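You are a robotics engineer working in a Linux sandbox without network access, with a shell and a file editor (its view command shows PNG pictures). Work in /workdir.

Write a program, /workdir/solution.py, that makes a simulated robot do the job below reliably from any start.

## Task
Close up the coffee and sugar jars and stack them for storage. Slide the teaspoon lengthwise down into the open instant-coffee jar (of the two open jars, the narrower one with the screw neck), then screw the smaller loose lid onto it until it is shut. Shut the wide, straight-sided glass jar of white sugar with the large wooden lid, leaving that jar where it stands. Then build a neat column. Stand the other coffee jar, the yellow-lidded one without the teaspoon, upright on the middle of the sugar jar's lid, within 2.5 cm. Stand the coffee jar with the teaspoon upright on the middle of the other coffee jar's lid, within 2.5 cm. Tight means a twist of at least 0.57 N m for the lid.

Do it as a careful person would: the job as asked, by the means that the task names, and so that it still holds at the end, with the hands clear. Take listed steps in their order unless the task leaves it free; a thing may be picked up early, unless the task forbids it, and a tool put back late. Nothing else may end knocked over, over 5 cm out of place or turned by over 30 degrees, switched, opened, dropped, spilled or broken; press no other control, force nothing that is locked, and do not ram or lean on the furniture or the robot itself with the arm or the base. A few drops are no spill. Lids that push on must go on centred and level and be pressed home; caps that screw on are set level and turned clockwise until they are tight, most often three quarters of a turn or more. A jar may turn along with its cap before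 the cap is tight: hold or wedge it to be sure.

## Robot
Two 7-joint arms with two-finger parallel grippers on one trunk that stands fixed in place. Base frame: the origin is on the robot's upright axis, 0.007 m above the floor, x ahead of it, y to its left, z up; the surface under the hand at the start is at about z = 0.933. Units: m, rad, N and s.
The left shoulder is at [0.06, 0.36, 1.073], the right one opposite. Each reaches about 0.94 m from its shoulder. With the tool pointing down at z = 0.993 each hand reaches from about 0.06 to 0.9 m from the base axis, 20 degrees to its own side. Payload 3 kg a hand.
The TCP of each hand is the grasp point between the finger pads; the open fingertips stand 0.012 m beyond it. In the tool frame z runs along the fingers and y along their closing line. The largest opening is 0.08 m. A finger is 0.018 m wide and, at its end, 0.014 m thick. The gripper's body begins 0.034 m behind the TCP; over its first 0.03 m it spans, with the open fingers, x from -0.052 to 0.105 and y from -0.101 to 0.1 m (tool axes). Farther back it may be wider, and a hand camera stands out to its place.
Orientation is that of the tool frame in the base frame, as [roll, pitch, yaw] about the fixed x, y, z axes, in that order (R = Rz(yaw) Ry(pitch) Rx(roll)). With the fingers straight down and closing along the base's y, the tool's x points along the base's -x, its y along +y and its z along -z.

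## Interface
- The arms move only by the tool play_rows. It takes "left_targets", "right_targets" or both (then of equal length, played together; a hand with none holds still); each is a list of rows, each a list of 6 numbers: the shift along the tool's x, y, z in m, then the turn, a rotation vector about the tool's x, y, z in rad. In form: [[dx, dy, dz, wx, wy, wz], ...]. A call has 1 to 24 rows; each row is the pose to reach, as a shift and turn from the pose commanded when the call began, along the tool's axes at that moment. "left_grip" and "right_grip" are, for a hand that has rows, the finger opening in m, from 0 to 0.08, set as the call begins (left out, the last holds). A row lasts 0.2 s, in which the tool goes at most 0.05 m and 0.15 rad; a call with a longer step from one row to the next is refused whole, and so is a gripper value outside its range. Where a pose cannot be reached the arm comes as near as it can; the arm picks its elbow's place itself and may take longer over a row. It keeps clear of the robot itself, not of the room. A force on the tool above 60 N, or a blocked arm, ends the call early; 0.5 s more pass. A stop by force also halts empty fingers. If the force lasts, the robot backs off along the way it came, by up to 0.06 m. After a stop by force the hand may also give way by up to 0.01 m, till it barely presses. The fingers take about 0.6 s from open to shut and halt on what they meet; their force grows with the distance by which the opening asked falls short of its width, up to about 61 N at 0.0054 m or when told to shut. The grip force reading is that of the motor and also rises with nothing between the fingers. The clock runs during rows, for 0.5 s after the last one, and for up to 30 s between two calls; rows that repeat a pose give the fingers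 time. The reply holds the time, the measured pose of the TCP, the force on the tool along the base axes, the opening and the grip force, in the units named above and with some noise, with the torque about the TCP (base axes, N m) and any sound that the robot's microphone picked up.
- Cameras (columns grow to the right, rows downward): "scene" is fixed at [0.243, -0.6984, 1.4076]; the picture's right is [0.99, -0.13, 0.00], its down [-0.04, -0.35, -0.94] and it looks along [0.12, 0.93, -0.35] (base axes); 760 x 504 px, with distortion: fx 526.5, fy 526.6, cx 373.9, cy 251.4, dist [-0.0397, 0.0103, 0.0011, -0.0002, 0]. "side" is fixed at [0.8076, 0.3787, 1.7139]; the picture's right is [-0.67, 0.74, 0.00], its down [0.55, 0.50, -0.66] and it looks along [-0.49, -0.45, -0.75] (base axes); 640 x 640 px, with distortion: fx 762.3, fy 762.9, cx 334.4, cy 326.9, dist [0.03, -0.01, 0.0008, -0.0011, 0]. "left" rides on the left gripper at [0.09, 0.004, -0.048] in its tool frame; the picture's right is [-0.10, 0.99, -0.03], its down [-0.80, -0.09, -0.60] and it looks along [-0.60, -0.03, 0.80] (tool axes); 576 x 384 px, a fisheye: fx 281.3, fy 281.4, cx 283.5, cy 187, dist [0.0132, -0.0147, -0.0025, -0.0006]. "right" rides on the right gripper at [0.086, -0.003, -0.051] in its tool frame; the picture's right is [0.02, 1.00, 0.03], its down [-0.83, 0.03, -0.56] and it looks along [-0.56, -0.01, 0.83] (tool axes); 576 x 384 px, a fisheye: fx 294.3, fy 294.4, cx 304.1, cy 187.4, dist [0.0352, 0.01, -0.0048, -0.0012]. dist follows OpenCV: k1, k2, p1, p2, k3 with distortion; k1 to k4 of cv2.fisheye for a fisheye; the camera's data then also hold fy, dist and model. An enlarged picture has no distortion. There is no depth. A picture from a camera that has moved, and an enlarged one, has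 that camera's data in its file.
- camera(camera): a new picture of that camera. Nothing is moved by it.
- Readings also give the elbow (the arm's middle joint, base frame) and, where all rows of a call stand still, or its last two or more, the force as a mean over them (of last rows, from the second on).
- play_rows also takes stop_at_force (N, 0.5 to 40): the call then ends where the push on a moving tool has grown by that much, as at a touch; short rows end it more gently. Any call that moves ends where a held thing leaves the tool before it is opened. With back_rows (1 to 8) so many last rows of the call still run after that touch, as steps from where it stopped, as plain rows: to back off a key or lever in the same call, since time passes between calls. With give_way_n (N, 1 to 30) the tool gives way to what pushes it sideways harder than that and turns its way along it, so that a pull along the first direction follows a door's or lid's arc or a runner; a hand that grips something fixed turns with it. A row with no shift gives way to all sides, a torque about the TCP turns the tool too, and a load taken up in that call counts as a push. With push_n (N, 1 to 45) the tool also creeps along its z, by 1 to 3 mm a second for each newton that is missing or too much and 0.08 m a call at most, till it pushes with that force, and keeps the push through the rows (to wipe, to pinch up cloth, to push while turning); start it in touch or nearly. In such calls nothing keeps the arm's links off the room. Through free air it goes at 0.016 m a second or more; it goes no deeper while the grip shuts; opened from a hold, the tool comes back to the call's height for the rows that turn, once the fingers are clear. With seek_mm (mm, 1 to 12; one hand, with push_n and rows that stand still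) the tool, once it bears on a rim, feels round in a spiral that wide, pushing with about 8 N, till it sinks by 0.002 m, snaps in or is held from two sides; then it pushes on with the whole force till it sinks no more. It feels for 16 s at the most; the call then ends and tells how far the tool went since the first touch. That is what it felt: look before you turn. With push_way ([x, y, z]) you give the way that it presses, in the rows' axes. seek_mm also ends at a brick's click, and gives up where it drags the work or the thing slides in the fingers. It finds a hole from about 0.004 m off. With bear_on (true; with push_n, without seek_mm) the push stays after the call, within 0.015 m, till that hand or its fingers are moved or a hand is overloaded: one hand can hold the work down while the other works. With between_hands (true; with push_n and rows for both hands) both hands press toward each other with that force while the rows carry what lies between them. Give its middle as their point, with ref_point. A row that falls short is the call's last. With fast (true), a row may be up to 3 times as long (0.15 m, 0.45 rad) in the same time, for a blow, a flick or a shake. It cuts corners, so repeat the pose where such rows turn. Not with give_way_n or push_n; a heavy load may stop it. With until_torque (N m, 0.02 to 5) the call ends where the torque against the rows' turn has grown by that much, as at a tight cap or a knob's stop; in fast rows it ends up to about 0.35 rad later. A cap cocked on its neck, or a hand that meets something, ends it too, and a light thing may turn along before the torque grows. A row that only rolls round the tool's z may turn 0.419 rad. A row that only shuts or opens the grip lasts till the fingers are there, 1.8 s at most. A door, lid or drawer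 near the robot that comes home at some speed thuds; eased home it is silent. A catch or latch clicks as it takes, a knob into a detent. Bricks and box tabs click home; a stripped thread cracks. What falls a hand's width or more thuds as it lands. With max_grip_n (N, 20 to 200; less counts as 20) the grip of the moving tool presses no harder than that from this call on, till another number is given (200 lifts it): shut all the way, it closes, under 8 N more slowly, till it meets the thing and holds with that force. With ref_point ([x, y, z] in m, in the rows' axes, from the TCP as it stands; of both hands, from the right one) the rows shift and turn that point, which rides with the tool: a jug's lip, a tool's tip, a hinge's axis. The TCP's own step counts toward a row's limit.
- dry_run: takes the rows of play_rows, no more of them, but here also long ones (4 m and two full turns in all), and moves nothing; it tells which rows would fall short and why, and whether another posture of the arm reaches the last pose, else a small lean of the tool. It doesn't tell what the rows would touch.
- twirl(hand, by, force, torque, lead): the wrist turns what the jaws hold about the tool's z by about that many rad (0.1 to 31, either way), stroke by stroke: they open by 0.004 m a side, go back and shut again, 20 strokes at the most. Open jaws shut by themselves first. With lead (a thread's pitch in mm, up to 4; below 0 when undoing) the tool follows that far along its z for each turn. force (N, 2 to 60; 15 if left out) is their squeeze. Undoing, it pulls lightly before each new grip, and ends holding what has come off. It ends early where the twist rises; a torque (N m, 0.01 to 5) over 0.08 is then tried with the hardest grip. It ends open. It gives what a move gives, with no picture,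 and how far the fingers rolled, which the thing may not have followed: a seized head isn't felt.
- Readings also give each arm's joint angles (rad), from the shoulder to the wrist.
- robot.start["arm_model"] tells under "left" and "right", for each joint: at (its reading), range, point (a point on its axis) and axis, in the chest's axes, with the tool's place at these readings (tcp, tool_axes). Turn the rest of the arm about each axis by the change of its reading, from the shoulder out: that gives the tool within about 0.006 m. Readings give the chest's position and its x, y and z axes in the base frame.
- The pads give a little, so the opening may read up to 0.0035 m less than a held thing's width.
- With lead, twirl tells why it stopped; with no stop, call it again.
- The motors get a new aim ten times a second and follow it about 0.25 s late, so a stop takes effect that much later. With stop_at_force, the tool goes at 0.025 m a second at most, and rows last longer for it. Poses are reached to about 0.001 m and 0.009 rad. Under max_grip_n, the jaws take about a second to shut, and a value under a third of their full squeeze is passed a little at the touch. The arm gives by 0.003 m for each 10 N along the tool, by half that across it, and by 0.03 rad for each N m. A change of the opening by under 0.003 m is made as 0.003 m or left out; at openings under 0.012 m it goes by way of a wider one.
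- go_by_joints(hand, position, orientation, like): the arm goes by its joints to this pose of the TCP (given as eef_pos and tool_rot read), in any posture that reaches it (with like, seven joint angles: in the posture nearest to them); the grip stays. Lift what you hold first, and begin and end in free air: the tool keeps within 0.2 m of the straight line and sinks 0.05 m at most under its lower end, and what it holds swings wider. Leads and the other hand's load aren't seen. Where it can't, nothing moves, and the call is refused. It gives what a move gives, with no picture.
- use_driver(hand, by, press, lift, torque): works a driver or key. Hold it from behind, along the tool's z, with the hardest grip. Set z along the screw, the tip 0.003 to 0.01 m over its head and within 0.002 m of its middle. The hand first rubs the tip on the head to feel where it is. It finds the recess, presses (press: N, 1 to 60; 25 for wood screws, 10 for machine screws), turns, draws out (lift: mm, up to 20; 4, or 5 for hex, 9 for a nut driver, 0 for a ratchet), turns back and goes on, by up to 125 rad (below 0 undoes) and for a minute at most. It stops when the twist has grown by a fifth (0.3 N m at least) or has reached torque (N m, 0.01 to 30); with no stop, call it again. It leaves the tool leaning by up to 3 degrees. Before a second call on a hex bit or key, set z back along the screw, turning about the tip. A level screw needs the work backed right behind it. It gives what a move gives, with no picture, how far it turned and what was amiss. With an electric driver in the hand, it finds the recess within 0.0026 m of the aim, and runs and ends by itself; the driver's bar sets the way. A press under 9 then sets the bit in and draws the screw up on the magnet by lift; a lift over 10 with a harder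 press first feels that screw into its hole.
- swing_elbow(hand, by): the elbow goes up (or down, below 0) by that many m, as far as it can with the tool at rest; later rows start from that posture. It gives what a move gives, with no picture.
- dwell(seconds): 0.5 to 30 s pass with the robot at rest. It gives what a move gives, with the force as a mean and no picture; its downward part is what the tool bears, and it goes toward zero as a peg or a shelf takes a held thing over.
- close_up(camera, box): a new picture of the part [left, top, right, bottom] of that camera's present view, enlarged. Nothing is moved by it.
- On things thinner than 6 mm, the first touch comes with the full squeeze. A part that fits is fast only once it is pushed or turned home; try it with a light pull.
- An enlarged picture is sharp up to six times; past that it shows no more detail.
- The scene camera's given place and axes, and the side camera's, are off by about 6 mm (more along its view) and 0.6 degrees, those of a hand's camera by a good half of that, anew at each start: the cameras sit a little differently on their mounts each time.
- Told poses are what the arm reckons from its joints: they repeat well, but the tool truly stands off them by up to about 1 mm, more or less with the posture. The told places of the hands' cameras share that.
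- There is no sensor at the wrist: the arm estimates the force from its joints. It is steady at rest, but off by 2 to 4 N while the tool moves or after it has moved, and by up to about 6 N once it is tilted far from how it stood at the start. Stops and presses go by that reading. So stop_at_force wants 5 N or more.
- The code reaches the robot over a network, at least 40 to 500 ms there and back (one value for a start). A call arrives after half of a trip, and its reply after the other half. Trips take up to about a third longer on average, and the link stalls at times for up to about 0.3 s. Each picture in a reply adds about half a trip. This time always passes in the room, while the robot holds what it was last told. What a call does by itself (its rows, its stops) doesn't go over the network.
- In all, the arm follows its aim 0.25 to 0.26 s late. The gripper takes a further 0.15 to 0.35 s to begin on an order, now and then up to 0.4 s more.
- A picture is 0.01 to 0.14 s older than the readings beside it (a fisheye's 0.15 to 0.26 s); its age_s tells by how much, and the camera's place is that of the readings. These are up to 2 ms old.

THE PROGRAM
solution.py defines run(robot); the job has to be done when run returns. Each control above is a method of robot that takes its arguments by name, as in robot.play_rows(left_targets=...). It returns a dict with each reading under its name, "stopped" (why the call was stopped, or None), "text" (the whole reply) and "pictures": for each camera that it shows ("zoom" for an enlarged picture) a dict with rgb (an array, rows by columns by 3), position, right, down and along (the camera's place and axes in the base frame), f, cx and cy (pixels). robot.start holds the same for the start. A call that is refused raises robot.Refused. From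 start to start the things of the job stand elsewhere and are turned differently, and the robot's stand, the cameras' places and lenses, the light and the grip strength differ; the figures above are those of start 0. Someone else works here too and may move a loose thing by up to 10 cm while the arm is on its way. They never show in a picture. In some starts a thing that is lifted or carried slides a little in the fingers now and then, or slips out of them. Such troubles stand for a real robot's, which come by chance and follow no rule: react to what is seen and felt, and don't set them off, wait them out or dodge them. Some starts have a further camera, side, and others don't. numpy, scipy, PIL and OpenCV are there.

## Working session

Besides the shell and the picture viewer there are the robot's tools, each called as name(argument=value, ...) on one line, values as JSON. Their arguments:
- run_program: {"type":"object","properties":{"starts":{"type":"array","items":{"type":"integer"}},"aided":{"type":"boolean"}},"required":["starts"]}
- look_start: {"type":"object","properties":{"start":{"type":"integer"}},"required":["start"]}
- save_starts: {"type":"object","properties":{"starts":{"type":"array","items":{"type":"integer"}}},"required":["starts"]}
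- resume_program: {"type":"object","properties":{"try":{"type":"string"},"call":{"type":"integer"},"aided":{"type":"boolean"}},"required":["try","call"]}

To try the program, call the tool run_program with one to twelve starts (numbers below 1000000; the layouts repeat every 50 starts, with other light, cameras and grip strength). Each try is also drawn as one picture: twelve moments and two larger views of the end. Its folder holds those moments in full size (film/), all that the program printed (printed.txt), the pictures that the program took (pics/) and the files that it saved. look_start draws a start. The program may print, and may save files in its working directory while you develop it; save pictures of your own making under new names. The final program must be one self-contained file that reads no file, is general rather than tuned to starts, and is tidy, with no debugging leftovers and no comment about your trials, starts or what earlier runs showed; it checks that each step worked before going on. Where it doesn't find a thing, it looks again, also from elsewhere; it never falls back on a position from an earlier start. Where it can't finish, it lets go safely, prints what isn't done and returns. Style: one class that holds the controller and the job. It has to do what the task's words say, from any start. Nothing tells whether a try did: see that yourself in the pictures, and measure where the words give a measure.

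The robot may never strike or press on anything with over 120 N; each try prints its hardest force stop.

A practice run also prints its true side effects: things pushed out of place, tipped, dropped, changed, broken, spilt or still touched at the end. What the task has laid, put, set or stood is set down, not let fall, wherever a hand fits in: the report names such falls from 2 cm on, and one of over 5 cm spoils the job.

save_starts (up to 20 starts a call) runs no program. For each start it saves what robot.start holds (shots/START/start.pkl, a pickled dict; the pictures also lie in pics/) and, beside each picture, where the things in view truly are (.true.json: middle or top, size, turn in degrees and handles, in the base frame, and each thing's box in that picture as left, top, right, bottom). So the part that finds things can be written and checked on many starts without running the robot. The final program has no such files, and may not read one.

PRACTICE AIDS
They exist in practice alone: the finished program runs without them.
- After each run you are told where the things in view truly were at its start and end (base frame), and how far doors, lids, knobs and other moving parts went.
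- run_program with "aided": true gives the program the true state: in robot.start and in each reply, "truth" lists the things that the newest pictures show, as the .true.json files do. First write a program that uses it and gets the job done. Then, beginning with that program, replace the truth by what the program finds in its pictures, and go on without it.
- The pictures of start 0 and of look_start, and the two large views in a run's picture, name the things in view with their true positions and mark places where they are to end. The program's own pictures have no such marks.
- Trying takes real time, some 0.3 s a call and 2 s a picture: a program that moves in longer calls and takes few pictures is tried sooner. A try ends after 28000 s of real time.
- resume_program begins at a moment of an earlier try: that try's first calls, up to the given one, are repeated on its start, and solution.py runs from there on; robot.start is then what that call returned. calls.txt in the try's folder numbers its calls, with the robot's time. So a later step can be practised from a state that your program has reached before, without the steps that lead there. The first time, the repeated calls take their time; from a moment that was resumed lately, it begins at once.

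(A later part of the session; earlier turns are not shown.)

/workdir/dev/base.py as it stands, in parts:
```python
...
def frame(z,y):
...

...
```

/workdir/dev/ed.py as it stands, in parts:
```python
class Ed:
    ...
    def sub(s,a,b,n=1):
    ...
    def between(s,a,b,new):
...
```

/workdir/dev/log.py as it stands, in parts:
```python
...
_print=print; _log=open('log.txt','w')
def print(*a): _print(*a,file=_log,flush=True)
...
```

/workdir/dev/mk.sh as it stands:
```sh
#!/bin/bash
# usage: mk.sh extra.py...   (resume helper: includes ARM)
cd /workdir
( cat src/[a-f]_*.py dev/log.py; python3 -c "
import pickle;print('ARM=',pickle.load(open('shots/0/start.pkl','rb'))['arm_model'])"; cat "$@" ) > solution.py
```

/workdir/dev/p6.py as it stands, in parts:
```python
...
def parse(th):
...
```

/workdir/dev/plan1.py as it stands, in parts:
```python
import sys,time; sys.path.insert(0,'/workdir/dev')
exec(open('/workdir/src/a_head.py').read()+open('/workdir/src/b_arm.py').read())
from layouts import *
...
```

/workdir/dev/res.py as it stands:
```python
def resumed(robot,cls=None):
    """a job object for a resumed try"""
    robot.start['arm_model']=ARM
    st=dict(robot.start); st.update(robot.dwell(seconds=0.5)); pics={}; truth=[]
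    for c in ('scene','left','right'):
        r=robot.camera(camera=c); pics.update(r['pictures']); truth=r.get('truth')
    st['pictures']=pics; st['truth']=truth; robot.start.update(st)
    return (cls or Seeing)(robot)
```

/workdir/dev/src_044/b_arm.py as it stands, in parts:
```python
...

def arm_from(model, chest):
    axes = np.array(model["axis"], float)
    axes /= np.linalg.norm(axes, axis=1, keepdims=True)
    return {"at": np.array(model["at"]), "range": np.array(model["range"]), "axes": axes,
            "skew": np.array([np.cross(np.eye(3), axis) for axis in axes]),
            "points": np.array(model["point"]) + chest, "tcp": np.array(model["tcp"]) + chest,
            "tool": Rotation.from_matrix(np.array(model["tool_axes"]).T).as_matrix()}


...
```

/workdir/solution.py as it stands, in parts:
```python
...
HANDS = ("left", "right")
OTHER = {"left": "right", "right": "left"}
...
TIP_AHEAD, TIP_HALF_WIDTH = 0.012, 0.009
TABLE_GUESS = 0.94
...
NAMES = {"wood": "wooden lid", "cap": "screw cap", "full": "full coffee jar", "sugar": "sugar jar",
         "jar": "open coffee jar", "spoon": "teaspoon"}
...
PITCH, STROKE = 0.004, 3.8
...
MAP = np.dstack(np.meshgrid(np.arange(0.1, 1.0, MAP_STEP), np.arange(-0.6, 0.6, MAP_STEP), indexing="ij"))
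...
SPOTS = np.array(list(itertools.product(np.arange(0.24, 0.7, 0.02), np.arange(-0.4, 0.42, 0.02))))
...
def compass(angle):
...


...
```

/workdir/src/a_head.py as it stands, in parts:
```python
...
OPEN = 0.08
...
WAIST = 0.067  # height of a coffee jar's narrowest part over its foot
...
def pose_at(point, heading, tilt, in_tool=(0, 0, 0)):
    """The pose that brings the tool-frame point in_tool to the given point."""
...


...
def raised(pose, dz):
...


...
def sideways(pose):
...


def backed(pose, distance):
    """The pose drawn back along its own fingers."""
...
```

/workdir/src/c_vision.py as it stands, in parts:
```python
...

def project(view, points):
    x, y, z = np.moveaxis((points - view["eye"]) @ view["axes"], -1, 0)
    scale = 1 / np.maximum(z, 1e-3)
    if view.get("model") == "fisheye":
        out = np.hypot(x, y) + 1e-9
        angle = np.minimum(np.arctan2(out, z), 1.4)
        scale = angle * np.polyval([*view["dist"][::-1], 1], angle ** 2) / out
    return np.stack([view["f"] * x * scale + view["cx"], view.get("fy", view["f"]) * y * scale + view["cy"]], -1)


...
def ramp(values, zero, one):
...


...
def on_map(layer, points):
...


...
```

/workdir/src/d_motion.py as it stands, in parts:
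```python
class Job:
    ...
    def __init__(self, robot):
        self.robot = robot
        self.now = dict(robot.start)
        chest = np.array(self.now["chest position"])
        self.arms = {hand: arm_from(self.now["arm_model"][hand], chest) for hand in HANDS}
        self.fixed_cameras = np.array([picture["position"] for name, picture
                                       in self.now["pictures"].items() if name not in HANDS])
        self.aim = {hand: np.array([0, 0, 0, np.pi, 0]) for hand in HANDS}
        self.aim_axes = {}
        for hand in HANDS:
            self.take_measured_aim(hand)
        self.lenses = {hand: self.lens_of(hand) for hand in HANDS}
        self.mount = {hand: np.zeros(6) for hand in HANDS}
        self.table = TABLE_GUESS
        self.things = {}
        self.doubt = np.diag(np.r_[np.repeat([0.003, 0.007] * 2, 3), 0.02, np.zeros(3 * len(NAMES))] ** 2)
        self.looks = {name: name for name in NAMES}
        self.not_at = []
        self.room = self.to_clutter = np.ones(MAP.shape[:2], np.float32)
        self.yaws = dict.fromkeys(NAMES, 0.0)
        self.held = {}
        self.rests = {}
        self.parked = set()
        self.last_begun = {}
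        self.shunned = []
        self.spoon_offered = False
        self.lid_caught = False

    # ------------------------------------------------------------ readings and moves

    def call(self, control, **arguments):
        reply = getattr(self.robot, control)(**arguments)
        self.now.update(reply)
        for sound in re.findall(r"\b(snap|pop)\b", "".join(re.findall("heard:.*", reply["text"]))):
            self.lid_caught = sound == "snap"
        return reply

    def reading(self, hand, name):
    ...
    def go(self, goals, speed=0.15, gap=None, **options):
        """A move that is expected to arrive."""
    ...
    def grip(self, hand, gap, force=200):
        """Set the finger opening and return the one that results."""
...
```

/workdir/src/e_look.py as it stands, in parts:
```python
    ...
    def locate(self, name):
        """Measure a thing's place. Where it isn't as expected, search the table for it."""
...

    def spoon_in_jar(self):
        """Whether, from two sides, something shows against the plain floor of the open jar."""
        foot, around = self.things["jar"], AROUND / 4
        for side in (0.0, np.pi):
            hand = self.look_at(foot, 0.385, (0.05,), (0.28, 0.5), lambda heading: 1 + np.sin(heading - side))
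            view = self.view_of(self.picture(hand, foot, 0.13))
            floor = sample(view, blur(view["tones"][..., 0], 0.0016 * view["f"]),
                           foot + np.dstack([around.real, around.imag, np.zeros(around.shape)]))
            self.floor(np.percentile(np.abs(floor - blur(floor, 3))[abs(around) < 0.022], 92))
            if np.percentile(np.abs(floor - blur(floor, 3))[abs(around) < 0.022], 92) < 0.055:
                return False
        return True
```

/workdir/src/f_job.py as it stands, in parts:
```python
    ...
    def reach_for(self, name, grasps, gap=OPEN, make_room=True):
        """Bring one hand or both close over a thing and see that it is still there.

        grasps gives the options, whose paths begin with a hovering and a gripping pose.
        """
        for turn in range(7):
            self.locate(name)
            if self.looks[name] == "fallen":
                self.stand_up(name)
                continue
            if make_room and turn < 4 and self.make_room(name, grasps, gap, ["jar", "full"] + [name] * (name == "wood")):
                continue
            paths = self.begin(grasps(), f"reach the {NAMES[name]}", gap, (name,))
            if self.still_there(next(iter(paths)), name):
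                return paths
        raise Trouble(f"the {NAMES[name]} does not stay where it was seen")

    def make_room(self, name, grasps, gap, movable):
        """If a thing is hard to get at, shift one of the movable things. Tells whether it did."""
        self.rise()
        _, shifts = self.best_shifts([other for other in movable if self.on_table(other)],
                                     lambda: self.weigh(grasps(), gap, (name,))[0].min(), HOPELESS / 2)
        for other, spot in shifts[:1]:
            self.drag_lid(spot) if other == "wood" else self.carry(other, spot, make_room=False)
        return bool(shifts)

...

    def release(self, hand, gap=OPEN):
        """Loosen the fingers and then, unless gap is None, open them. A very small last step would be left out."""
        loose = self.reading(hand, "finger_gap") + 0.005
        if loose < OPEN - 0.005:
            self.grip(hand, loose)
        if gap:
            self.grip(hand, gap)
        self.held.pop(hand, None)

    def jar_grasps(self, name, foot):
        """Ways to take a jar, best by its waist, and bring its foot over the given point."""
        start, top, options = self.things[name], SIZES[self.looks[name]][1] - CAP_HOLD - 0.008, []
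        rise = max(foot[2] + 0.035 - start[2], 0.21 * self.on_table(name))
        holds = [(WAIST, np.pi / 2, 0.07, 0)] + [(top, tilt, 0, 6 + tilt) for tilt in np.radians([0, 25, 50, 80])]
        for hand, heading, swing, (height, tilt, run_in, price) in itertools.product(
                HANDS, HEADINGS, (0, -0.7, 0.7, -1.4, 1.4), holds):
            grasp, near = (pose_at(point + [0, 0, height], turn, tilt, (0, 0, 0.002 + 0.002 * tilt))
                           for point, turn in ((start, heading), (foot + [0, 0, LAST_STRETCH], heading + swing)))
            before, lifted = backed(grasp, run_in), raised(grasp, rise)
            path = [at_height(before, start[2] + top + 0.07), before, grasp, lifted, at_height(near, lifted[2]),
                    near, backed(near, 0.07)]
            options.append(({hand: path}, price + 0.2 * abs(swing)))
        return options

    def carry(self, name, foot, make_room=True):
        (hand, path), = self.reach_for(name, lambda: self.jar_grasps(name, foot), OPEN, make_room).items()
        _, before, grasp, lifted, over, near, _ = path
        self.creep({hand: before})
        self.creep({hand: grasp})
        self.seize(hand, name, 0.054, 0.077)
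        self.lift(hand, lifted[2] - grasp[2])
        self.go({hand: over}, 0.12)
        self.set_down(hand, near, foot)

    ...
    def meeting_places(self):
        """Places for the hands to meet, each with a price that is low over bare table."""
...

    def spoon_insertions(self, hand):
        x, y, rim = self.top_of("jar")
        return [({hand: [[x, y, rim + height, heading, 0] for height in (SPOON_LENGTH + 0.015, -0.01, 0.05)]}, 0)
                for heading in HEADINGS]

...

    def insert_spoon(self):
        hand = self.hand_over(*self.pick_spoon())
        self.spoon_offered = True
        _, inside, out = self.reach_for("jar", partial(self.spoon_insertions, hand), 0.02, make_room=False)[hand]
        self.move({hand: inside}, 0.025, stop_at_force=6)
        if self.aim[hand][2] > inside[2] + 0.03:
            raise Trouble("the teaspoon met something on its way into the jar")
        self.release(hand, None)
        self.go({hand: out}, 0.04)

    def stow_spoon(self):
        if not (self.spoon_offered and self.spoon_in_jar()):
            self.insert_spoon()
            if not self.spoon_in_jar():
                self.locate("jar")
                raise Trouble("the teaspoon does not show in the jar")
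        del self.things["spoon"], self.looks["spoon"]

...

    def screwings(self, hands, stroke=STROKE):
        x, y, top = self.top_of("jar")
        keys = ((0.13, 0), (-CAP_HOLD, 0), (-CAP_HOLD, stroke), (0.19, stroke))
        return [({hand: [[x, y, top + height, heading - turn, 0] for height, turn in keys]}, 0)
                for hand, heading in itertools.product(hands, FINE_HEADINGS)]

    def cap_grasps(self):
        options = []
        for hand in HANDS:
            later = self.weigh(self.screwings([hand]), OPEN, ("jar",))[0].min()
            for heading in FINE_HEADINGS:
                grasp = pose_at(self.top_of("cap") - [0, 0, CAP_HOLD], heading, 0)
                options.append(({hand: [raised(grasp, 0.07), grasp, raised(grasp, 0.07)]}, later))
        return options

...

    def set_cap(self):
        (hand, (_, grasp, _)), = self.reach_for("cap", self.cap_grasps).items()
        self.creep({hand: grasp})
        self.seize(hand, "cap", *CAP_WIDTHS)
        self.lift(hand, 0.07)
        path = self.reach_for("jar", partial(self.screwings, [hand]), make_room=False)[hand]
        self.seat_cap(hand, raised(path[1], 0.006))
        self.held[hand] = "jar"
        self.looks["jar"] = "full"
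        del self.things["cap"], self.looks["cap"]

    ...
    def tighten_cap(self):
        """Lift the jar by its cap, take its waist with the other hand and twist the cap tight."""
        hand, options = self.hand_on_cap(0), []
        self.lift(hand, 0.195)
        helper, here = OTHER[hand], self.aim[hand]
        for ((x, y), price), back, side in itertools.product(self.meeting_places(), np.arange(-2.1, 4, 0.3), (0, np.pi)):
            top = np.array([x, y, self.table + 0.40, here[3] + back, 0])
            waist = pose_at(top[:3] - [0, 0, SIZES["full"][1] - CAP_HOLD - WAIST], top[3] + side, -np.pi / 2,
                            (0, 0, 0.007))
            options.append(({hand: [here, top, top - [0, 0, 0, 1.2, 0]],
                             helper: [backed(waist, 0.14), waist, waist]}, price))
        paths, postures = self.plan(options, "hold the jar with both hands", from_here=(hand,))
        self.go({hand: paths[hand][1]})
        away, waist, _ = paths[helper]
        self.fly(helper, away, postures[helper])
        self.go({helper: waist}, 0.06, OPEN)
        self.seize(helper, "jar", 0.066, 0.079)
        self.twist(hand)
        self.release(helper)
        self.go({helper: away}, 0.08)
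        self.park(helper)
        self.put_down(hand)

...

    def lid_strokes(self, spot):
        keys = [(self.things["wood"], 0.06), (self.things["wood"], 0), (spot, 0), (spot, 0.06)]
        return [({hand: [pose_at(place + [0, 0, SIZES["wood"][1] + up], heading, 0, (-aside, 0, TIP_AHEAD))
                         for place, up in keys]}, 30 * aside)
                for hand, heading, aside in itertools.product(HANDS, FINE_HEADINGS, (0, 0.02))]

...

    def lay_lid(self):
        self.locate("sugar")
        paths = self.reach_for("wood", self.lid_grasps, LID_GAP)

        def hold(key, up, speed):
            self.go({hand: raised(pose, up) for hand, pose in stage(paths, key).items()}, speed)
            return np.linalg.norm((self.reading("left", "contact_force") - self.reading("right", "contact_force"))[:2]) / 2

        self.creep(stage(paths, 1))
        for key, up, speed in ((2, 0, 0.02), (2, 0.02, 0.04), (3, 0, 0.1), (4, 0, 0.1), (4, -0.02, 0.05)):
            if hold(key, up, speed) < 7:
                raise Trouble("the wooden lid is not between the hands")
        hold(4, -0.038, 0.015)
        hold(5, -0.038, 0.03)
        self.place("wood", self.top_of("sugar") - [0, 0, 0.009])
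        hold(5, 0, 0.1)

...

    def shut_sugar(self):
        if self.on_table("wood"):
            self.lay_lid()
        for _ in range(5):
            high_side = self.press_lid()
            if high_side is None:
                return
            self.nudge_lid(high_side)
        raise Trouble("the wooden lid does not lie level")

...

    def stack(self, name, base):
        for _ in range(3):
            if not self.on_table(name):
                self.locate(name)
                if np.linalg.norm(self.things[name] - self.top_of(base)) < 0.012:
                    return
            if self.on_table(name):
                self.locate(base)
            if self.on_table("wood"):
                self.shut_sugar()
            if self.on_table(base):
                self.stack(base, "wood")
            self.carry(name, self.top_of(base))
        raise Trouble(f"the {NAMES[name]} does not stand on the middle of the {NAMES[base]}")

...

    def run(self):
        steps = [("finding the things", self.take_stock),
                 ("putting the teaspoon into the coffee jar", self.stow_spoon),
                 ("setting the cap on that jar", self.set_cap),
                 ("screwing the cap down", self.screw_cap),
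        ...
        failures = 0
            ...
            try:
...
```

```bash
cd /workdir; f=$(ls runs/*/rel.txt | tail -1); wc -l $f; awk '$5>=2||$7>=2' $f
```

```text
260 runs/059_start236/rel.txt
0 -3.8 5.9 72.5 320 3 1 2 3 regrip
1 1.6 8.7 73.6 338 0 0 0 0 
2 -7.1 5.8 73.8 322 1 0 0 1 
3 1.0 5.0 74.1 330 0 0 0 0 
4 2.7 6.7 74.4 324 0 0 0 0 
5 7.5 8.4 76.7 332 0 0 0 0 
6 -5.0 6.2 74.1 328 0 0 0 0 
7 6.3 9.0 76.2 334 0 0 0 0 
8 6.8 7.1 75.7 321 2 1 0 2 down [ 2.5  1.5 -0.7]
9 -6.3 4.7 73.6 338 0 0 0 0 
10 6.2 8.4 74.1 316 0 0 0 0 
11 2.3 6.6 74.6 328 0 0 0 0 
12 1.5 9.6 74.1 330 0 0 0 0 
13 6.3 8.0 74.1 317 0 0 0 0 
14 -0.0 8.5 73.8 334 0 0 0 0 
15 0.4 5.4 72.3 342 0 0 0 0 
16 -7.4 8.6 74.6 330 0 0 0 0 
17 6.4 9.4 75.9 332 0 0 0 0 
18 7.6 7.8 74.9 319 2 1 0 2 side
19 -4.9 5.1 73.1 339 0 0 0 0 
20 1.7 4.7 72.3 345 0 0 0 0 
21 5.3 4.6 75.9 330 0 0 0 0 
22 -0.2 8.0 73.8 328 0 0 0 0 
23 7.0 8.9 75.9 326 0 0 0 0 
24 1.9 7.3 73.1 311 3 0 1 -3 regrip
25 -4.4 8.5 73.6 326 0 0 0 0 
26 -7.3 5.9 72.8 313 0 0 0 0 
27 4.6 4.1 75.1 335 0 0 0 0 
28 -7.8 9.4 73.1 342 0 0 0 0 
29 -7.1 10.4 74.6 330 0 0 0 0 
30 -2.9 4.3 73.3 332 0 0 0 0 
31 -2.1 7.4 71.2 345 1 0 0 1 
32 -5.6 5.4 74.1 330 0 0 0 0 
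33 -3.2 8.0 73.3 336 0 0 0 0 
34 6.6 10.3 74.1 343 0 0 0 0 
35 -4.7 7.7 72.0 319 0 0 0 0 
36 -7.0 5.2 74.6 330 0 0 0 0 
37 2.7 9.9 72.5 316 1 0 0 1 
38 4.7 4.3 74.1 312 0 0 0 0 
39 1.8 4.6 74.4 337 3 1 0 -3 down [ 2.8 -0.2  1. ]
40 -1.8 6.9 71.5 318 0 0 0 0 
41 5.2 7.6 73.8 318 0 0 0 0 
42 -1.5 10.3 72.8 325 0 0 0 0 
43 7.5 4.3 74.6 315 1 0 0 1 
44 1.0 8.6 73.1 339 0 0 0 0 
45 0.8 5.9 72.5 342 0 0 0 0 
46 -7.9 9.9 73.8 322 0 0 0 0 
47 -4.7 5.7 74.1 329 2 1 0 -2 tilt
48 5.1 4.8 74.1 312 0 0 0 0 
49 7.1 5.6 75.9 323 0 0 0 0 
50 -2.2 8.5 71.5 342 0 0 0 0 
51 -0.5 7.8 73.3 324 1 0 0 -0 
52 3.1 9.8 74.1 336 0 0 0 0 
53 -5.5 6.5 73.6 325 1 0 0 -1 
54 7.4 8.6 74.6 319 0 0 0 0 
55 7.6 5.7 76.4 334 0 0 0 0 
56 -1.2 5.9 72.5 321 2 0 0 -1 down [0.6 0.2 0.1]
57 -5.5 7.4 72.5 319 0 0 0 0 
58 -0.1 9.9 71.8 316 0 0 0 0 
59 6.1 4.7 75.9 336 0 0 0 0 
60 -6.9 9.4 73.3 309 1 0 0 1 
61 -7.8 9.1 72.8 316 3 1 0 3 side
62 6.5 5.8 74.4 318 0 0 0 0 
63 -4.2 4.5 71.8 317 0 0 0 0 
64 -7.3 8.5 74.6 333 0 0 0 0 
65 -0.2 9.8 73.6 334 0 0 0 0 
66 -0.5 6.3 73.3 336 0 0 0 0 
67 -0.4 5.2 71.8 315 0 0 0 0 
68 1.8 5.8 73.6 309 3 1 1 -3 down [ 1.8 -0.8  2.4]
69 2.7 8.8 74.9 335 2 1 0 -2 regrip
70 -7.8 9.8 72.8 312 0 0 0 0 
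71 -5.3 5.0 74.1 329 0 0 0 0 
72 1.6 10.4 72.5 311 0 0 0 0 
73 7.8 5.6 76.2 324 0 0 0 0 
74 -1.0 5.5 71.8 342 0 0 0 0 
75 -5.3 6.3 72.3 342 0 0 0 0 
76 -5.6 4.3 73.6 323 1 0 0 1 
77 -0.1 5.6 73.6 327 0 0 0 0 
78 -1.2 8.3 71.5 313 0 0 0 0 
79 -2.3 8.2 72.3 338 0 0 0 0 
80 7.0 8.0 75.1 340 0 0 0 0 
81 -3.9 5.0 72.8 339 0 0 0 0 
82 -3.1 9.3 73.3 330 0 0 0 0 
83 -3.6 6.7 73.1 336 0 0 0 0 
84 3.7 4.4 74.9 336 0 0 0 0 
85 -2.8 5.2 72.3 320 0 0 0 0 
86 -5.1 6.0 72.0 344 0 0 0 0 
87 4.1 6.4 74.9 324 0 0 0 0 
88 -4.5 4.1 73.6 334 0 0 0 0 
89 4.5 9.4 75.1 333 0 0 0 0 
90 5.6 4.3 75.9 327 1 0 0 -1 
91 -3.9 6.9 72.5 338 0 0 0 0 
92 6.3 6.0 74.1 314 0 0 0 0 
93 -6.3 6.8 74.4 331 0 0 0 0 
94 3.4 6.2 75.1 328 0 0 0 0 
95 -6.9 6.0 73.6 320 0 0 0 0 
96 -6.3 7.0 73.6 338 1 0 0 -1 
97 -5.4 4.8 72.8 318 0 0 0 0 
98 3.0 6.5 74.9 333 0 0 0 0 
99 3.7 7.9 73.1 315 0 0 0 0 
100 6.7 7.1 76.2 324 1 0 0 0 
101 0.7 6.0 74.4 331 2 1 6 -2 regrip
102 0.8 8.1 73.3 338 0 0 0 0 
103 7.2 9.0 74.6 350 0 0 0 0 
104 5.0 10.0 75.1 326 0 0 0 0 
105 -2.5 6.4 71.2 346 0 0 0 0 
106 -7.1 7.1 74.4 324 0 0 0 0 
107 4.3 8.3 75.1 324 0 0 0 0 
108 2.5 5.5 74.6 326 0 0 0 0 
109 -2.1 9.8 71.5 342 0 0 0 0 
110 -6.5 8.7 73.1 351 0 0 0 0 
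111 5.9 6.7 75.9 327 0 0 0 0 
112 -7.2 7.5 74.6 331 0 0 0 0 
113 -5.9 8.0 72.3 348 4 0 0 3 tilt
114 -3.1 6.4 73.3 333 1 0 0 1 
115 -5.9 5.2 74.4 327 0 0 0 0 
116 3.5 7.0 73.1 345 0 0 0 0 
117 3.1 7.0 73.1 344 0 0 0 0 
118 6.0 5.3 75.9 327 0 0 0 0 
119 1.9 8.2 74.9 331 0 0 0 0 
120 4.0 9.7 74.4 323 0 0 0 0 
121 -3.9 5.1 73.1 323 3 1 6 3 side
122 -4.4 9.2 71.5 313 0 0 0 0 
123 5.5 7.4 75.9 333 0 0 0 0 
124 7.8 8.8 76.2 325 0 0 0 0 
125 -7.8 5.3 72.8 346 0 0 0 0 
126 6.5 5.5 74.9 340 0 0 0 0 
127 1.3 5.3 74.4 328 0 0 0 0 
128 7.2 9.6 75.4 338 0 0 0 0 
129 6.7 6.6 76.4 328 0 0 0 0 
130 -2.8 10.5 72.3 336 0 0 0 0 
131 3.8 8.0 74.6 323 0 0 0 0 
132 -6.3 7.5 72.5 312 0 0 0 0 
133 1.0 5.3 72.3 345 0 0 0 0 
134 -2.7 8.8 71.2 345 0 0 0 0 
135 -7.2 8.3 72.5 316 0 0 0 0 
136 -1.0 8.1 72.5 337 0 0 0 0 
137 -3.6 7.1 72.5 339 1 0 0 1 
138 -0.7 5.0 71.8 315 1 0 0 1 
139 2.4 4.6 73.6 340 1 0 0 -0 
140 5.3 6.4 74.9 337 0 0 0 0 
141 -7.6 8.4 74.6 327 0 0 0 0 
142 5.4 5.1 74.9 320 0 0 0 0 
143 5.2 9.4 74.4 321 1 0 0 -1 
144 -0.9 4.3 73.3 324 3 1 0 3 down [ 1.  -0.3  0.6]
145 -7.6 4.6 74.6 332 2 1 0 2 side
146 -0.8 9.5 72.0 341 0 0 0 0 
147 4.8 10.5 73.3 346 0 0 0 0 
148 -1.2 8.6 72.3 321 0 0 0 0 
149 -3.5 9.3 73.3 334 4 1 1 -4 down [ 3.5 -0.2  3.1]
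150 -4.8 7.4 73.6 325 0 0 0 0 
151 5.4 8.3 73.8 343 0 0 0 0 
152 1.2 6.2 73.6 322 0 0 0 0 
153 -7.3 8.3 73.1 319 0 0 0 0 
154 -7.4 4.1 72.8 316 0 0 0 0 
155 6.3 5.1 73.8 315 1 0 0 0 
156 -1.5 7.4 73.6 330 0 0 0 0 
157 -2.6 9.7 72.8 325 4 1 10 4 side
158 2.0 10.0 72.3 323 4 3 0 4 side
159 -0.4 7.7 73.1 338 0 0 0 0 
160 4.3 4.9 74.9 308 1 0 0 -1 
161 -7.3 8.6 72.8 313 0 0 0 0 
162 0.7 4.6 72.3 311 0 0 0 0 
163 -2.9 5.9 71.5 317 0 0 0 0 
164 7.5 4.6 76.4 325 0 0 0 0 
165 2.8 5.8 74.1 309 0 0 0 0 
166 1.6 4.5 74.4 335 0 0 0 0 
167 -5.7 7.0 73.1 309 0 0 0 0 
168 -6.2 5.0 74.1 333 3 2 4 3 down [ 0.9  1.5 31.2]
169 -1.1 6.7 73.3 334 0 0 0 0 
170 5.2 7.1 74.4 310 2 0 1 -2 tilt
171 -7.5 7.0 74.6 327 0 0 0 0 
172 5.5 8.5 74.6 321 0 0 0 0 
173 -5.4 8.4 72.8 309 0 0 0 0 
174 4.4 10.3 73.6 319 0 0 0 0 
175 -3.0 5.4 71.8 312 0 0 0 0 
176 5.0 8.1 73.6 312 2 1 1 -2 regrip
177 5.6 8.5 75.9 332 0 0 0 0 
178 1.4 8.3 74.1 333 2 0 6 -2 regrip
179 7.0 9.2 74.4 342 1 0 0 0 
180 -4.5 4.0 71.8 315 0 0 0 0 
181 -5.2 9.4 74.1 330 0 0 0 0 
182 -7.1 5.4 74.1 338 2 0 2 -2 regrip
183 -2.1 4.9 71.5 317 0 0 0 0 
184 0.2 4.4 72.0 316 0 0 0 0 
185 2.8 6.9 72.8 344 0 0 0 0 
186 3.1 4.6 73.1 317 1 0 0 1 
187 4.0 8.6 74.6 323 0 0 0 0 
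188 5.8 7.0 74.9 321 0 0 0 0 
189 -6.2 8.6 73.6 323 0 0 0 0 
190 -4.6 4.7 72.3 318 0 0 0 0 
191 6.3 4.7 76.2 328 0 0 0 0 
192 -5.1 5.3 72.0 316 0 0 0 0 
193 2.6 8.9 73.6 339 0 0 0 0 
194 4.4 8.4 74.9 336 0 0 0 0 
195 -0.1 5.6 73.8 328 0 0 0 0 
196 -5.0 6.9 72.3 319 3 2 0 3 side
197 2.5 7.9 72.8 345 0 0 0 0 
198 5.1 8.0 73.6 317 0 0 0 0 
199 6.9 10.1 76.4 331 0 0 0 0 
200 4.3 4.7 73.6 348 1 0 0 -1 
201 4.6 8.4 73.3 317 0 0 0 0 
202 -3.1 7.2 72.5 322 3 3 0 -3 regrip
203 5.6 6.6 74.6 319 0 0 0 0 
204 5.8 9.9 75.4 335 2 1 0 -2 tilt
205 6.5 6.0 76.2 329 1 0 7 -1 
206 7.7 8.2 75.9 334 2 2 0 -2 side
207 0.2 7.2 73.6 334 0 0 0 0 
208 0.6 6.1 73.1 351 1 0 0 -1 
209 7.8 8.0 75.1 350 0 0 0 0 
210 -2.6 8.2 71.5 348 1 0 0 1 
211 6.3 7.5 75.9 335 0 0 0 0 
212 2.6 5.1 74.6 326 0 0 0 0 
213 5.5 4.9 74.9 339 0 0 0 0 
214 0.4 6.0 72.0 345 0 0 0 0 
215 -3.9 8.1 71.8 344 1 0 0 -1 
216 -6.4 5.5 73.8 353 3 0 6 3 regrip
217 2.1 7.6 73.6 338 0 0 0 0 
218 0.8 8.1 72.0 345 0 0 0 0 
219 -7.1 10.3 72.5 346 1 0 0 -1 
220 -4.1 8.6 72.0 318 0 0 0 0 
221 -6.0 6.6 73.6 323 3 1 0 3 tilt
222 -4.0 8.0 73.1 323 0 0 0 0 
223 -6.4 6.7 74.6 331 0 0 0 0 
224 0.8 7.5 72.3 317 0 0 0 0 
225 7.7 5.4 74.9 343 0 0 0 0 
226 -1.6 4.7 71.2 346 0 0 0 0 
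227 1.0 10.4 72.5 341 0 0 0 0 
228 -4.8 8.0 72.3 341 4 1 0 -4 down [2.  0.1 2.8]
229 -7.8 4.6 73.8 320 0 0 0 0 
230 -6.3 8.2 74.1 336 0 0 0 0 
231 4.3 7.3 73.6 342 0 0 0 0 
232 -4.6 5.5 72.3 342 0 0 0 0 
233 -4.0 5.9 73.8 330 3 1 0 -3 tilt
234 -6.9 6.7 72.8 317 0 0 0 0 
235 7.0 6.1 74.1 344 0 0 0 0 
236 -3.3 4.9 72.5 340 0 0 0 0 
237 6.8 9.7 76.2 334 0 0 0 0 
238 0.8 8.6 73.8 324 1 0 0 -1 
239 3.1 8.8 74.9 327 0 0 0 0 
240 -5.9 8.5 73.8 324 0 0 0 0 
241 -5.4 5.3 74.1 325 0 0 0 0 
242 -1.8 9.3 72.3 338 0 0 0 0 
243 2.7 8.0 72.8 344 0 0 0 0 
244 -3.5 6.3 72.8 337 0 0 0 0 
245 -6.5 5.5 74.4 329 0 0 0 0 
246 -4.4 8.1 73.8 333 0 0 0 0 
247 -0.7 5.3 72.5 320 0 0 0 0 
248 -6.8 10.1 74.6 327 0 0 0 0 
249 7.1 7.6 75.9 335 0 0 0 0 
250 -2.1 10.0 73.3 329 0 0 0 0 
251 -1.7 5.0 71.8 342 0 0 0 0 
252 -1.3 6.9 72.3 320 0 0 0 0 
253 -6.1 7.0 72.5 343 0 0 0 0 
254 -3.9 7.2 71.8 317 1 0 0 -0 
255 -5.9 5.1 73.8 323 1 0 0 -0 
256 0.4 4.6 73.6 324 3 0 0 3 tilt
257 7.3 8.8 74.4 313 0 0 0 0 
258 3.9 6.1 74.1 320 0 0 0 0 
259 1.1 4.6 74.1 335 0 0 0 0 
```

```bash
cd /workdir && cat > dev/r13.py <<'E'
def run(robot):
    j=resumed(robot); j.KEEP=False; h='left'; rng=np.random.default_rng(3)
    j.table=T=j.tr['sugar'][5]
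    j.call('camera',camera='left')
    def pos():
        t=min((t for t in j.now['truth'] if t['name']=='coffee jar' and 'centre' in t),key=lambda t:t['centre'][2]); return np.r_[t['centre'],t['yaw'],t['tilt']]
    hd=j.aim[h][3]; home=pos()[:2]; res={}; cnt={}; k=0
    D=lambda a,b: 1e3*np.linalg.norm((b-a)[:2])
    for i in range(560):
        F=(200,200,30)[i%3]; dz=rng.uniform(-.003,.001); off=rng.uniform(0.006,0.008)
        p=pose_at([*pos()[:2],T+WAIST+dz],hd+rng.uniform(-.3,.3),np.pi/2,(0,0,off))
        j.go({h:p},0.12); g=j.grip(h,0,F); p[:2]+=0.3*(home-pos()[:2]); j.go({h:raised(p,-0.001)},0.1)
        a=pos(); j.grip(h,OPEN); b=pos(); cnt.setdefault(F,[]).append(D(a,b)>1.9)
        if D(a,b)>1.9:
            k+=1; man=('one','two','one','two','none')[k%5]; q=p
            if man!='none': q=p-[0,0,0,0,0.1]; j.go({h:q},0.04)
            b1=pos()
            if man=='two': q=p; j.go({h:p},0.04)
            b2=pos(); j.go({h:backed(q,0.015)},0.04); c=pos()
            res.setdefault(man,[]).append('%d:%.0f/t%.0f/%.0f/%.0f'%(F,D(a,b),b1[4],D(b,b2),D(b2,c)))
    for m,r in res.items(): _print(m,*r)
    _print({F:(sum(c),len(c)) for F,c in cnt.items()})
say=print
E
dev/mk.sh dev/seeing.py dev/res.py dev/r13.py
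```

```text
(no output)
```

resume_program(try="056_start236", call=317, aided=true)

```text
start 236: the program ran to its end; ended at 4595 s after 2410 calls; force stops 0; side effects: the hand isn't clear of coffee jar; picture: runs/060_start236/film.png
truly, at the start (base frame, m): teaspoon middle [0.224, 0.199, 0.948], turned 113.0 degrees; coffee jar top [0.272, 0.021, 0.944], turned -84.0 degrees; coffee jar middle [0.272, 0.021, 1.022], turned -84.0 degrees; glass storage jar middle [0.364, -0.264, 1.022], turned 16.0 degrees; coffee jar middle [0.503, -0.036, 1.022], turned -126.0 degrees; lid middle [0.275, -0.106, 0.953], turned -95.0 degrees; lid middle [0.503, -0.036, 1.094], turned -126.0 degrees; spray bottle trigger middle [0.702, -0.434, 1.166], turned to -0.0 degrees (shut 0.0, open 20.0); spray bottle middle [0.714, -0.47, 1.076], turned -71.0 degrees; saucer middle [0.565, -0.315, 0.951], turned -139.0 degrees; lid middle [0.487, 0.246, 0.953], turned -86.0 degrees
truly, at the end (base frame, m): coffee jar top [0.3, 0.28, 0.944], turned -148.0 degrees; coffee jar middle [0.3, 0.28, 1.022], turned -148.0 degrees; glass storage jar middle [0.364, -0.264, 1.022], turned 16.0 degrees; coffee jar middle [0.364, -0.264, 1.202], turned 154.0 degrees; lid middle [0.364, -0.264, 1.108], turned -94.0 degrees; lid middle [0.364, -0.264, 1.274], turned 154.0 degrees; lid middle [0.3, 0.28, 1.094], turned -61.0 degrees; badly stained scouring sponge middle [0.635, 0.459, 0.961]; enamel mug middle [0.361, -0.491, 0.98], turned -112.0 degrees
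truly, parts that move: spray bottle trigger turns from 0 (shut) to 20 (open) degrees: -0 at the start, -0 to -0 on the way, -0 at the end
two 200:3/t0/1/0 200:4/t0/1/1 30:3/t0/0/0 200:3/t0/1/0 30:3/t0/1/0 200:3/t0/1/0 30:4/t0/0/0 200:4/t0/2/0 30:3/t0/0/4 30:2/t0/1/0 200:4/t0/0/0 200:3/t3/2/0 200:3/t0/0/0 200:3/t0/1/0 200:4/t0/1/0 30:3/t5/1/15 200:4/t0/2/0 200:3/t0/1/0 30:4/t0/0/0 200:4/t0/1/0 200:4/t0/1/1 30:4/t0/1/0 200:4/t0/1/0 30:3/t0/1/0 200:4/t0/1/0 200:4/t0/0/0 200:4/t0/1/0 200:4/t0/1/0 200:3/t0/1/0 200:4/t0/1/0
one 30:3/t0/0/0 200:3/t0/0/0 200:3/t0/0/1 30:4/t0/1/4 30:4/t0/1/1 200:3/t0/1/0 30:4/t0/1/2 200:4/t0/1/0 200:4/t0/0/0 200:4/t0/0/0 30:3/t4/5/15 200:3/t0/0/0 200:4/t0/0/1 30:4/t0/1/0 200:3/t0/0/1 200:4/t1/1/15 200:3/t0/1/9 200:3/t0/0/0 200:4/t0/1/0 200:4/t0/2/6 200:4/t0/1/0 200:4/t0/1/0 30:4/t0/1/1 200:4/t0/4/0 200:4/t0/1/3 200:2/t0/0/1 30:3/t0/0/1 200:4/t0/3/0 30:2/t0/0/0 200:5/t0/1/0
none 200:4/t0/0/9 200:2/t0/0/0 200:3/t0/0/9 200:4/t0/0/13 200:3/t0/0/12 200:4/t0/0/15 30:4/t0/0/12 200:4/t0/0/14 30:3/t0/0/9 200:3/t0/0/1 200:4/t0/0/9 30:4/t0/0/14 30:3/t0/0/9 200:4/t0/0/9 200:3/t0/0/11
{200: (np.int64(53), 374), 30: (np.int64(22), 186)}
```

```bash
cd /workdir && cat > dev/r13.py <<'E'
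def run(robot):
    j=resumed(robot); j.KEEP=False; h='left'; rng=np.random.default_rng(4)
    j.table=T=j.tr['sugar'][5]
    j.call('camera',camera='left')
    def pos():
        t=min((t for t in j.now['truth'] if t['name']=='coffee jar' and 'centre' in t),key=lambda t:t['centre'][2]); return np.r_[t['centre'],t['yaw'],t['tilt']]
    hd=j.aim[h][3]; home=pos()[:2]; res={}; cnt={}; k=0; bump={}
    D=lambda a,b: 1e3*np.linalg.norm((b-a)[:2])
    for i in range(400):
        F=(85,81)[i%2]; dz=rng.uniform(-.003,.001); off=rng.uniform(0.007,0.009)
        p=pose_at([*pos()[:2],T+WAIST+dz],hd+rng.uniform(-.3,.3),np.radians(F),(0,0,off))
        z=pos(); j.go({h:p},0.12); bump.setdefault(F,[]).append(D(z,pos())>1.5 or pos()[4]>0); g=j.grip(h,0); p[:2]+=0.3*(home-pos()[:2]); j.go({h:raised(p,-0.001)},0.1)
        a=pos(); j.grip(h,OPEN); b=pos(); cnt.setdefault(F,[]).append(D(a,b)>1.9)
        if D(a,b)>1.9:
            q=np.r_[p[:4],np.radians(91)]; j.go({h:q},0.04); b1=pos(); j.go({h:p},0.04)
            b2=pos(); j.go({h:backed(p,0.015)},0.04); c=pos()
            res.setdefault(F,[]).append('%.0f/t%.0f/%.0f/%.0f'%(D(a,b),b1[4],D(b,b2),D(b2,c)))
    for m,r in res.items(): _print(m,*r)
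    _print({F:(int(sum(c)),len(c),int(sum(bump[F]))) for F,c in cnt.items()})
say=print
E
dev/mk.sh dev/seeing.py dev/res.py dev/r13.py
```

```text
(no output)
```

resume_program(try="056_start236", call=317, aided=true)

```text
start 236: the program ran to its end; ended at 3601 s after 1740 calls; force stops 0; side effects: the hand isn't clear of coffee jar/cap; picture: runs/061_start236/film.png
truly, at the start (base frame, m): teaspoon middle [0.224, 0.199, 0.948], turned 113.0 degrees; coffee jar top [0.272, 0.021, 0.944], turned -84.0 degrees; coffee jar middle [0.272, 0.021, 1.022], turned -84.0 degrees; glass storage jar middle [0.364, -0.264, 1.022], turned 16.0 degrees; coffee jar middle [0.503, -0.036, 1.022], turned -126.0 degrees; lid middle [0.275, -0.106, 0.953], turned -95.0 degrees; lid middle [0.503, -0.036, 1.094], turned -126.0 degrees; spray bottle trigger middle [0.702, -0.434, 1.166], turned to -0.0 degrees (shut 0.0, open 20.0); spray bottle middle [0.714, -0.47, 1.076], turned -71.0 degrees; saucer middle [0.565, -0.315, 0.951], turned -139.0 degrees; lid middle [0.487, 0.246, 0.953], turned -86.0 degrees
truly, at the end (base frame, m): coffee jar top [0.295, 0.281, 0.944], turned -147.0 degrees; coffee jar middle [0.295, 0.281, 1.022], turned -147.0 degrees; glass storage jar middle [0.364, -0.264, 1.022], turned 16.0 degrees; coffee jar middle [0.364, -0.264, 1.202], turned 154.0 degrees; lid middle [0.364, -0.264, 1.108], turned -94.0 degrees; lid middle [0.364, -0.264, 1.274], turned 154.0 degrees; lid middle [0.295, 0.281, 1.094], turned -60.0 degrees; badly stained scouring sponge middle [0.635, 0.459, 0.961]; enamel mug middle [0.361, -0.491, 0.98], turned -112.0 degrees
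truly, parts that move: spray bottle trigger turns from 0 (shut) to 20 (open) degrees: -0 at the start, -0 to -0 on the way, -0 at the end
81 4/t0/1/0 3/t0/1/0 4/t0/1/0 4/t1/1/0 3/t0/1/0 2/t0/2/0 3/t0/1/0 2/t0/1/0 3/t0/2/0 3/t1/1/0 3/t0/0/0 3/t2/1/3 3/t0/0/0 4/t4/4/0 3/t0/1/0 4/t0/1/0
85 3/t0/1/0 2/t0/1/3 3/t0/1/0 4/t0/1/0 4/t0/1/0 4/t0/1/0 2/t0/0/0 4/t0/1/0 3/t0/1/0 4/t0/0/0 3/t1/1/2 3/t0/0/0 4/t0/0/1 2/t0/1/0 4/t0/0/0 4/t0/1/0 3/t1/1/1 3/t0/0/0 2/t0/0/0 4/t0/1/7 3/t1/1/0 4/t0/0/0 3/t0/1/0 4/t0/1/0 3/t0/1/0 4/t0/1/0 2/t0/1/0 3/t0/0/0 4/t0/1/1
{85: (29, 200, 0), 81: (16, 200, 0)}
```

```bash
cd /workdir && python - <<'E'
import sys; sys.path.insert(0,'dev')
from ed import Ed
with Ed('src/f_job.py') as e:
    e.between('    def release(self, hand, gap=OPEN):','    def jar_grasps(','''    def release(self, hand, gap=OPEN):
        """Loosen the fingers and then, unless gap is None, open them."""
        here = self.aim[hand]
        by_waist = self.held.pop(hand) != "spoon" and sideways(here)
        if not by_waist:
            self.grip(hand, self.reading(hand, "finger_gap") + 0.005)
        if gap:
            self.grip(hand, gap)
        if by_waist:  # a pad may cling to the glass and drag the jar along, so rock it loose
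            for back, rock in itertools.product((0, 0.006), (0.13, 0)):
                self.go({hand: backed(here, back) - [0, 0, 0, 0, rock]}, 0.04)

''')
    e.sub('(0, 0, 0.002 + 0.002 * tilt)','(0, 0, 0.002 + 0.0033 * tilt)')
E
cat dev/ed.py; grep -n "def release" -A18 src/f_job.py; grep -n "release(" src/*.py
```

```text
class Ed:
    def __init__(s,p): s.p='/workdir/'+p; s.s=open(s.p).read()
    def sub(s,a,b,n=1):
        assert s.s.count(a)==n or (n==0 and a in s.s),(s.s.count(a),a); s.s=s.s.replace(a,b); return s
    def between(s,a,b,new):
        i=s.s.index(a); j=s.s.index(b,i) if b else len(s.s); s.s=s.s[:i]+new+s.s[j:]; return s
    def __enter__(s): return s
    def __exit__(s,t,*a):
        if t is None: open(s.p,'w').write(s.s)
91:    def release(self, hand, gap=OPEN):
92-        """Loosen the fingers and then, unless gap is None, open them."""
93-        here = self.aim[hand]
94-        by_waist = self.held.pop(hand) != "spoon" and sideways(here)
95-        if not by_waist:
96-            self.grip(hand, self.reading(hand, "finger_gap") + 0.005)
97-        if gap:
98-            self.grip(hand, gap)
99-        if by_waist:  # a pad may cling to the glass and drag the jar along, so rock it loose
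100-            for back, rock in itertools.product((0, 0.006), (0.13, 0)):
101-                self.go({hand: backed(here, back) - [0, 0, 0, 0, rock]}, 0.04)
102-
103-    def jar_grasps(self, name, foot):
104-        """Ways to take a jar, best by its waist, and bring its foot over the given point."""
105-        start, top, options = self.things[name], SIZES[self.looks[name]][1] - CAP_HOLD - 0.008, []
106-        rise = max(foot[2] + 0.035 - start[2], 0.21 * self.on_table(name))
107-        holds = [(WAIST, np.pi / 2, 0.07, 0)] + [(top, tilt, 0, 6 + tilt) for tilt in np.radians([0, 25, 50, 80])]
108-        for hand, heading, swing, (height, tilt, run_in, price) in itertools.product(
109-                HANDS, HEADINGS, (0, -0.7, 0.7, -1.4, 1.4), holds):
src/f_job.py:88:                self.release(hand)
src/f_job.py:91:    def release(self, hand, gap=OPEN):
src/f_job.py:132:        self.release(hand)
src/f_job.py:156:        self.release(hand)
src/f_job.py:229:        self.release(giver, 0.035)
src/f_job.py:240:        self.release(hand, None)
src/f_job.py:307:                self.release(hand)
src/f_job.py:337:        self.release(helper)
src/f_job.py:501:                self.release(hand)
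src/f_job.py:503:            self.release(list(self.held)[1])
```

```bash
cd /workdir && for f in $(grep -l "pop" runs/04*/log.txt runs/05[0-6]*/log.txt); do echo -n "${f:5:-8}: "; python - "$f" <<'E'
import sys,re
o=[]
for l in open(sys.argv[1]):
    m=re.match(r"(\d+) \d+s (\w+).*heard: ([^']*)",l)
    if m and re.search('pop|snap',m[3]):
        F=re.search(r'F\[(.*?)\]',l); o.append(f"{m[1]}{m[2][0]}:{m[3]}"+(f"({F[1].split()[2]})" if F else ''))
    if l.startswith('END'): o.append(l.split()[3])
print(*o)
E
done; ls runs/04*/log.txt runs/05[0-6]*/log.txt | wc -l
```

```text
044_start3: 237p:snap(12.5) 271p:pop(-4.7) 272p:snap(-0.7) True
044_start71: 217p:snap(12.8) 293p:pop(-3.3) 294p:snap(0.1) True
050_start124: 249p:snap(37.6) 372p:pop(-4.) 373p:snap(-0.8) True
050_start81: 258p:snap(3.4) 354p:pop(2.4) 355p:snap(6.) True
050_start82: 237p:snap(11.9) 317p:pop(-0.4) 318p:snap(2.8) True
050_start83: 249p:snap(15.7) 403p:pop(-1.2) 404p:snap(1.3) True
050_start87: 235p:snap(0.6) 361p:pop(-3.) 362p:snap(0.1) True
056_start238: 211p:snap(15.6) 291p:pop(-1.1) 292p:snap(2.2) True
056_start312: 244p:snap(30.7) 321p:pop(-0.8) 322p:snap(3.1) True
056_start69: 243p:snap(16.9) 327p:pop(-5.2) 328p:snap(-2.3) True
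55
```

```bash
cd /workdir && cat > dev/final.sh <<'E'
#!/bin/bash
cd /workdir
cat src/*.py | grep -v '^ *self\.\(note\|seen\|voted\|floor\)(\|^ *print("\(sunk\|torque\|heights\)"' | sed 's/\bsay(/print(/; s/Trouble {self.n} while/Trouble while/' > solution.py
awk 'length>120{print FILENAME":"NR": "length": "$0}' solution.py
python -m pyflakes solution.py 2>/dev/null; python -m pycodestyle --max-line-length=120 solution.py 2>/dev/null; wc -l solution.py
E
chmod +x dev/final.sh; dev/final.sh; python - <<'E'
import ast,re
src=open('/workdir/solution.py').read(); t=ast.parse(src)
names=[n.name for n in ast.walk(t) if isinstance(n,ast.FunctionDef)]+[x.id for n in t.body if isinstance(n,ast.Assign) for tg in n.targets for x in ast.walk(tg) if isinstance(x,ast.Name)]
print('unused',[n for n in names if len(re.findall(r'\b'+n+r'\b',src))<2])
print('nodoc',[n.name for n in ast.walk(t) if isinstance(n,ast.FunctionDef) and not ast.get_docstring(n) and n.end_lineno-n.lineno>3])
print('attrs',[a for a in set(re.findall(r'self\.(\w+)',src)) if len(re.findall(r'\b'+a+r'\b',src))<2])
E
```

```text
solution.py:998: 121:             if make_room and turn < 4 and self.make_room(name, grasps, gap, ["jar", "full"] + [name] * (name == "wood")):
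solution.py:1039: 122:         price = (3 * (ramp(apart[-1], 0.24 if slides else 0.4, 0) ** 2).sum(1) + ramp(on_map(self.room, SPOTS), 0.1, -0.1)
solution.py:1308: 121:         for ((x, y), price), back, side in itertools.product(self.meeting_places(), np.arange(-2.1, 4, 0.3), (0, np.pi)):
solution.py:1377: 122:                 paths[hand].append(pose_at(point - (reach + out) * np.r_[compass(inward), 0], inward + np.pi * (tilt < 0),
solution.py:1388: 123:             return np.linalg.norm((self.reading("left", "contact_force") - self.reading("right", "contact_force"))[:2]) / 2
1524 solution.py
unused ['__init__']
nodoc ['arm_from', 'project', '__init__', 'call', 'carry', 'insert_spoon', 'stow_spoon', 'screwings', 'cap_grasps', 'set_cap', 'lid_strokes', 'lay_lid', 'shut_sugar', 'stack', 'run', 'raisings']
attrs []
```

```bash
cd /workdir && python - <<'E'
import sys; sys.path.insert(0,'dev')
from ed import Ed
def doc(e,sig,text,ind=8):
    e.sub(sig+'\n',sig+'\n'+' '*ind+'"""'+text+'"""\n')
with Ed('src/b_arm.py') as e: doc(e,'def arm_from(model, chest):',"An arm's model as arrays in the base frame.",4)
with Ed('src/c_vision.py') as e: doc(e,'def project(view, points):',"The pixels at which a view shows the points.",4)
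with Ed('src/d_motion.py') as e:
    doc(e,'    def call(self, control, **arguments):',"Use a control, keep its readings and listen for the wooden lid's catch.")
    e.between('        self.mount = {hand: np.zeros(6)','    # ------------------------------------------------------------ readings','''        self.mount = {hand: np.zeros(6) for hand in HANDS}  # corrections of the hand cameras: shift and turn
        self.table = TABLE_GUESS
        self.things = {}  # the middle of each thing's foot
        self.doubt = np.diag(np.r_[np.repeat([0.003, 0.007] * 2, 3), 0.02, np.zeros(3 * len(NAMES))] ** 2)
        self.looks = {name: name for name in NAMES}  # what each thing looks like by now
        self.not_at = []  # things and the places where they were sought in vain
        self.room = self.to_clutter = np.ones(MAP.shape[:2], np.float32)
        self.yaws = dict.fromkeys(NAMES, 0.0)
        self.held = {}
        self.rests = {}  # the postures in which the arms were parked
        self.parked = set()
        self.last_begun = {}
        self.shunned = []  # hands and the poses from which they have failed
        self.spoon_offered = False
        self.lid_caught = False

''')
with Ed('src/e_look.py') as e:
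    e.sub('** 0.5\n\n\n    def spoon_in_jar','** 0.5\n\n    def spoon_in_jar')
with Ed('src/f_job.py') as e:
    e.sub('''        for turn in range(7):
            self.locate(name)''','''        movable = ["jar", "full"] + [name] * (name == "wood")
        for turn in range(7):
            self.locate(name)''')
    e.sub('gap, ["jar", "full"] + [name] * (name == "wood")):','gap, movable):')
    e.sub('''        price = (3 * (ramp(apart[-1], 0.24 if slides else 0.4, 0) ** 2).sum(1) + ramp(on_map(self.room, SPOTS), 0.1, -0.1)
''','''        price = (3 * (ramp(apart[-1], 0.24 if slides else 0.4, 0) ** 2).sum(1)
                 + ramp(on_map(self.room, SPOTS), 0.1, -0.1)
''')
    e.sub('''        helper, here = OTHER[hand], self.aim[hand]
        for ((x, y), price), back, side in itertools.product(self.meeting_places(), np.arange(-2.1, 4, 0.3), (0, np.pi)):''',
'''        helper, here, turns = OTHER[hand], self.aim[hand], np.arange(-2.1, 4, 0.3)
        for ((x, y), price), back, side in itertools.product(self.meeting_places(), turns, (0, np.pi)):''')
    e.sub('''                paths[hand].append(pose_at(point - (reach + out) * np.r_[compass(inward), 0], inward + np.pi * (tilt < 0),
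                                           tilt, (np.sign(tilt) * TIP_HALF_WIDTH, 0, TIP_AHEAD)))''',
'''                tips = point - (reach + out) * np.r_[compass(inward), 0]
                paths[hand].append(pose_at(tips, inward + np.pi * (tilt < 0), tilt,
                                           (np.sign(tilt) * TIP_HALF_WIDTH, 0, TIP_AHEAD)))''')
    e.sub('''            return np.linalg.norm((self.reading("left", "contact_force") - self.reading("right", "contact_force"))[:2]) / 2''',
'''            left, right = (self.reading(hand, "contact_force")[:2] for hand in HANDS)
            return np.linalg.norm(left - right) / 2''')
    doc(e,'    def carry(self, name, foot, make_room=True):',"Take a coffee jar and stand it with its foot on the given point.")
    doc(e,'    def insert_spoon(self):',"Lower the spoon, bowl first, until it hangs just over the jar's floor, and let go.")
    doc(e,'    def stow_spoon(self):',"Bring the spoon into the jar and see that it is there.")
    doc(e,'    def screwings(self, hands, stroke=STROKE):',"Ways to come down on the jar's neck and turn by that stroke.")
    doc(e,'    def cap_grasps(self):',"Ways to take the cap, by a hand that can screw it on afterwards.")
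    doc(e,'    def set_cap(self):',"Set the cap level on the neck. From then on the two count as one thing.")
    doc(e,'    def lid_strokes(self, spot):',"Ways to slide the wooden lid to a spot.")
    doc(e,'    def lay_lid(self):',"Carry the wooden lid onto the sugar jar, feeling the squeeze all the way.")
    doc(e,'    def shut_sugar(self):',"Lay the lid on the jar, centre it where need be and press it home.")
    doc(e,'    def stack(self, name, base):',"Stand a jar on the middle of another thing and measure how well it stands.")
    doc(e,'    def run(self):',"Do the steps in their order; one that fails is begun again a few times.")
    doc(e,'    def spoon_insertions(self, hand):',"Ways to lower the hanging spoon into the jar.")
E
dev/final.sh && cp solution.py dev/final_v1.py
```

```text
1542 solution.py
```

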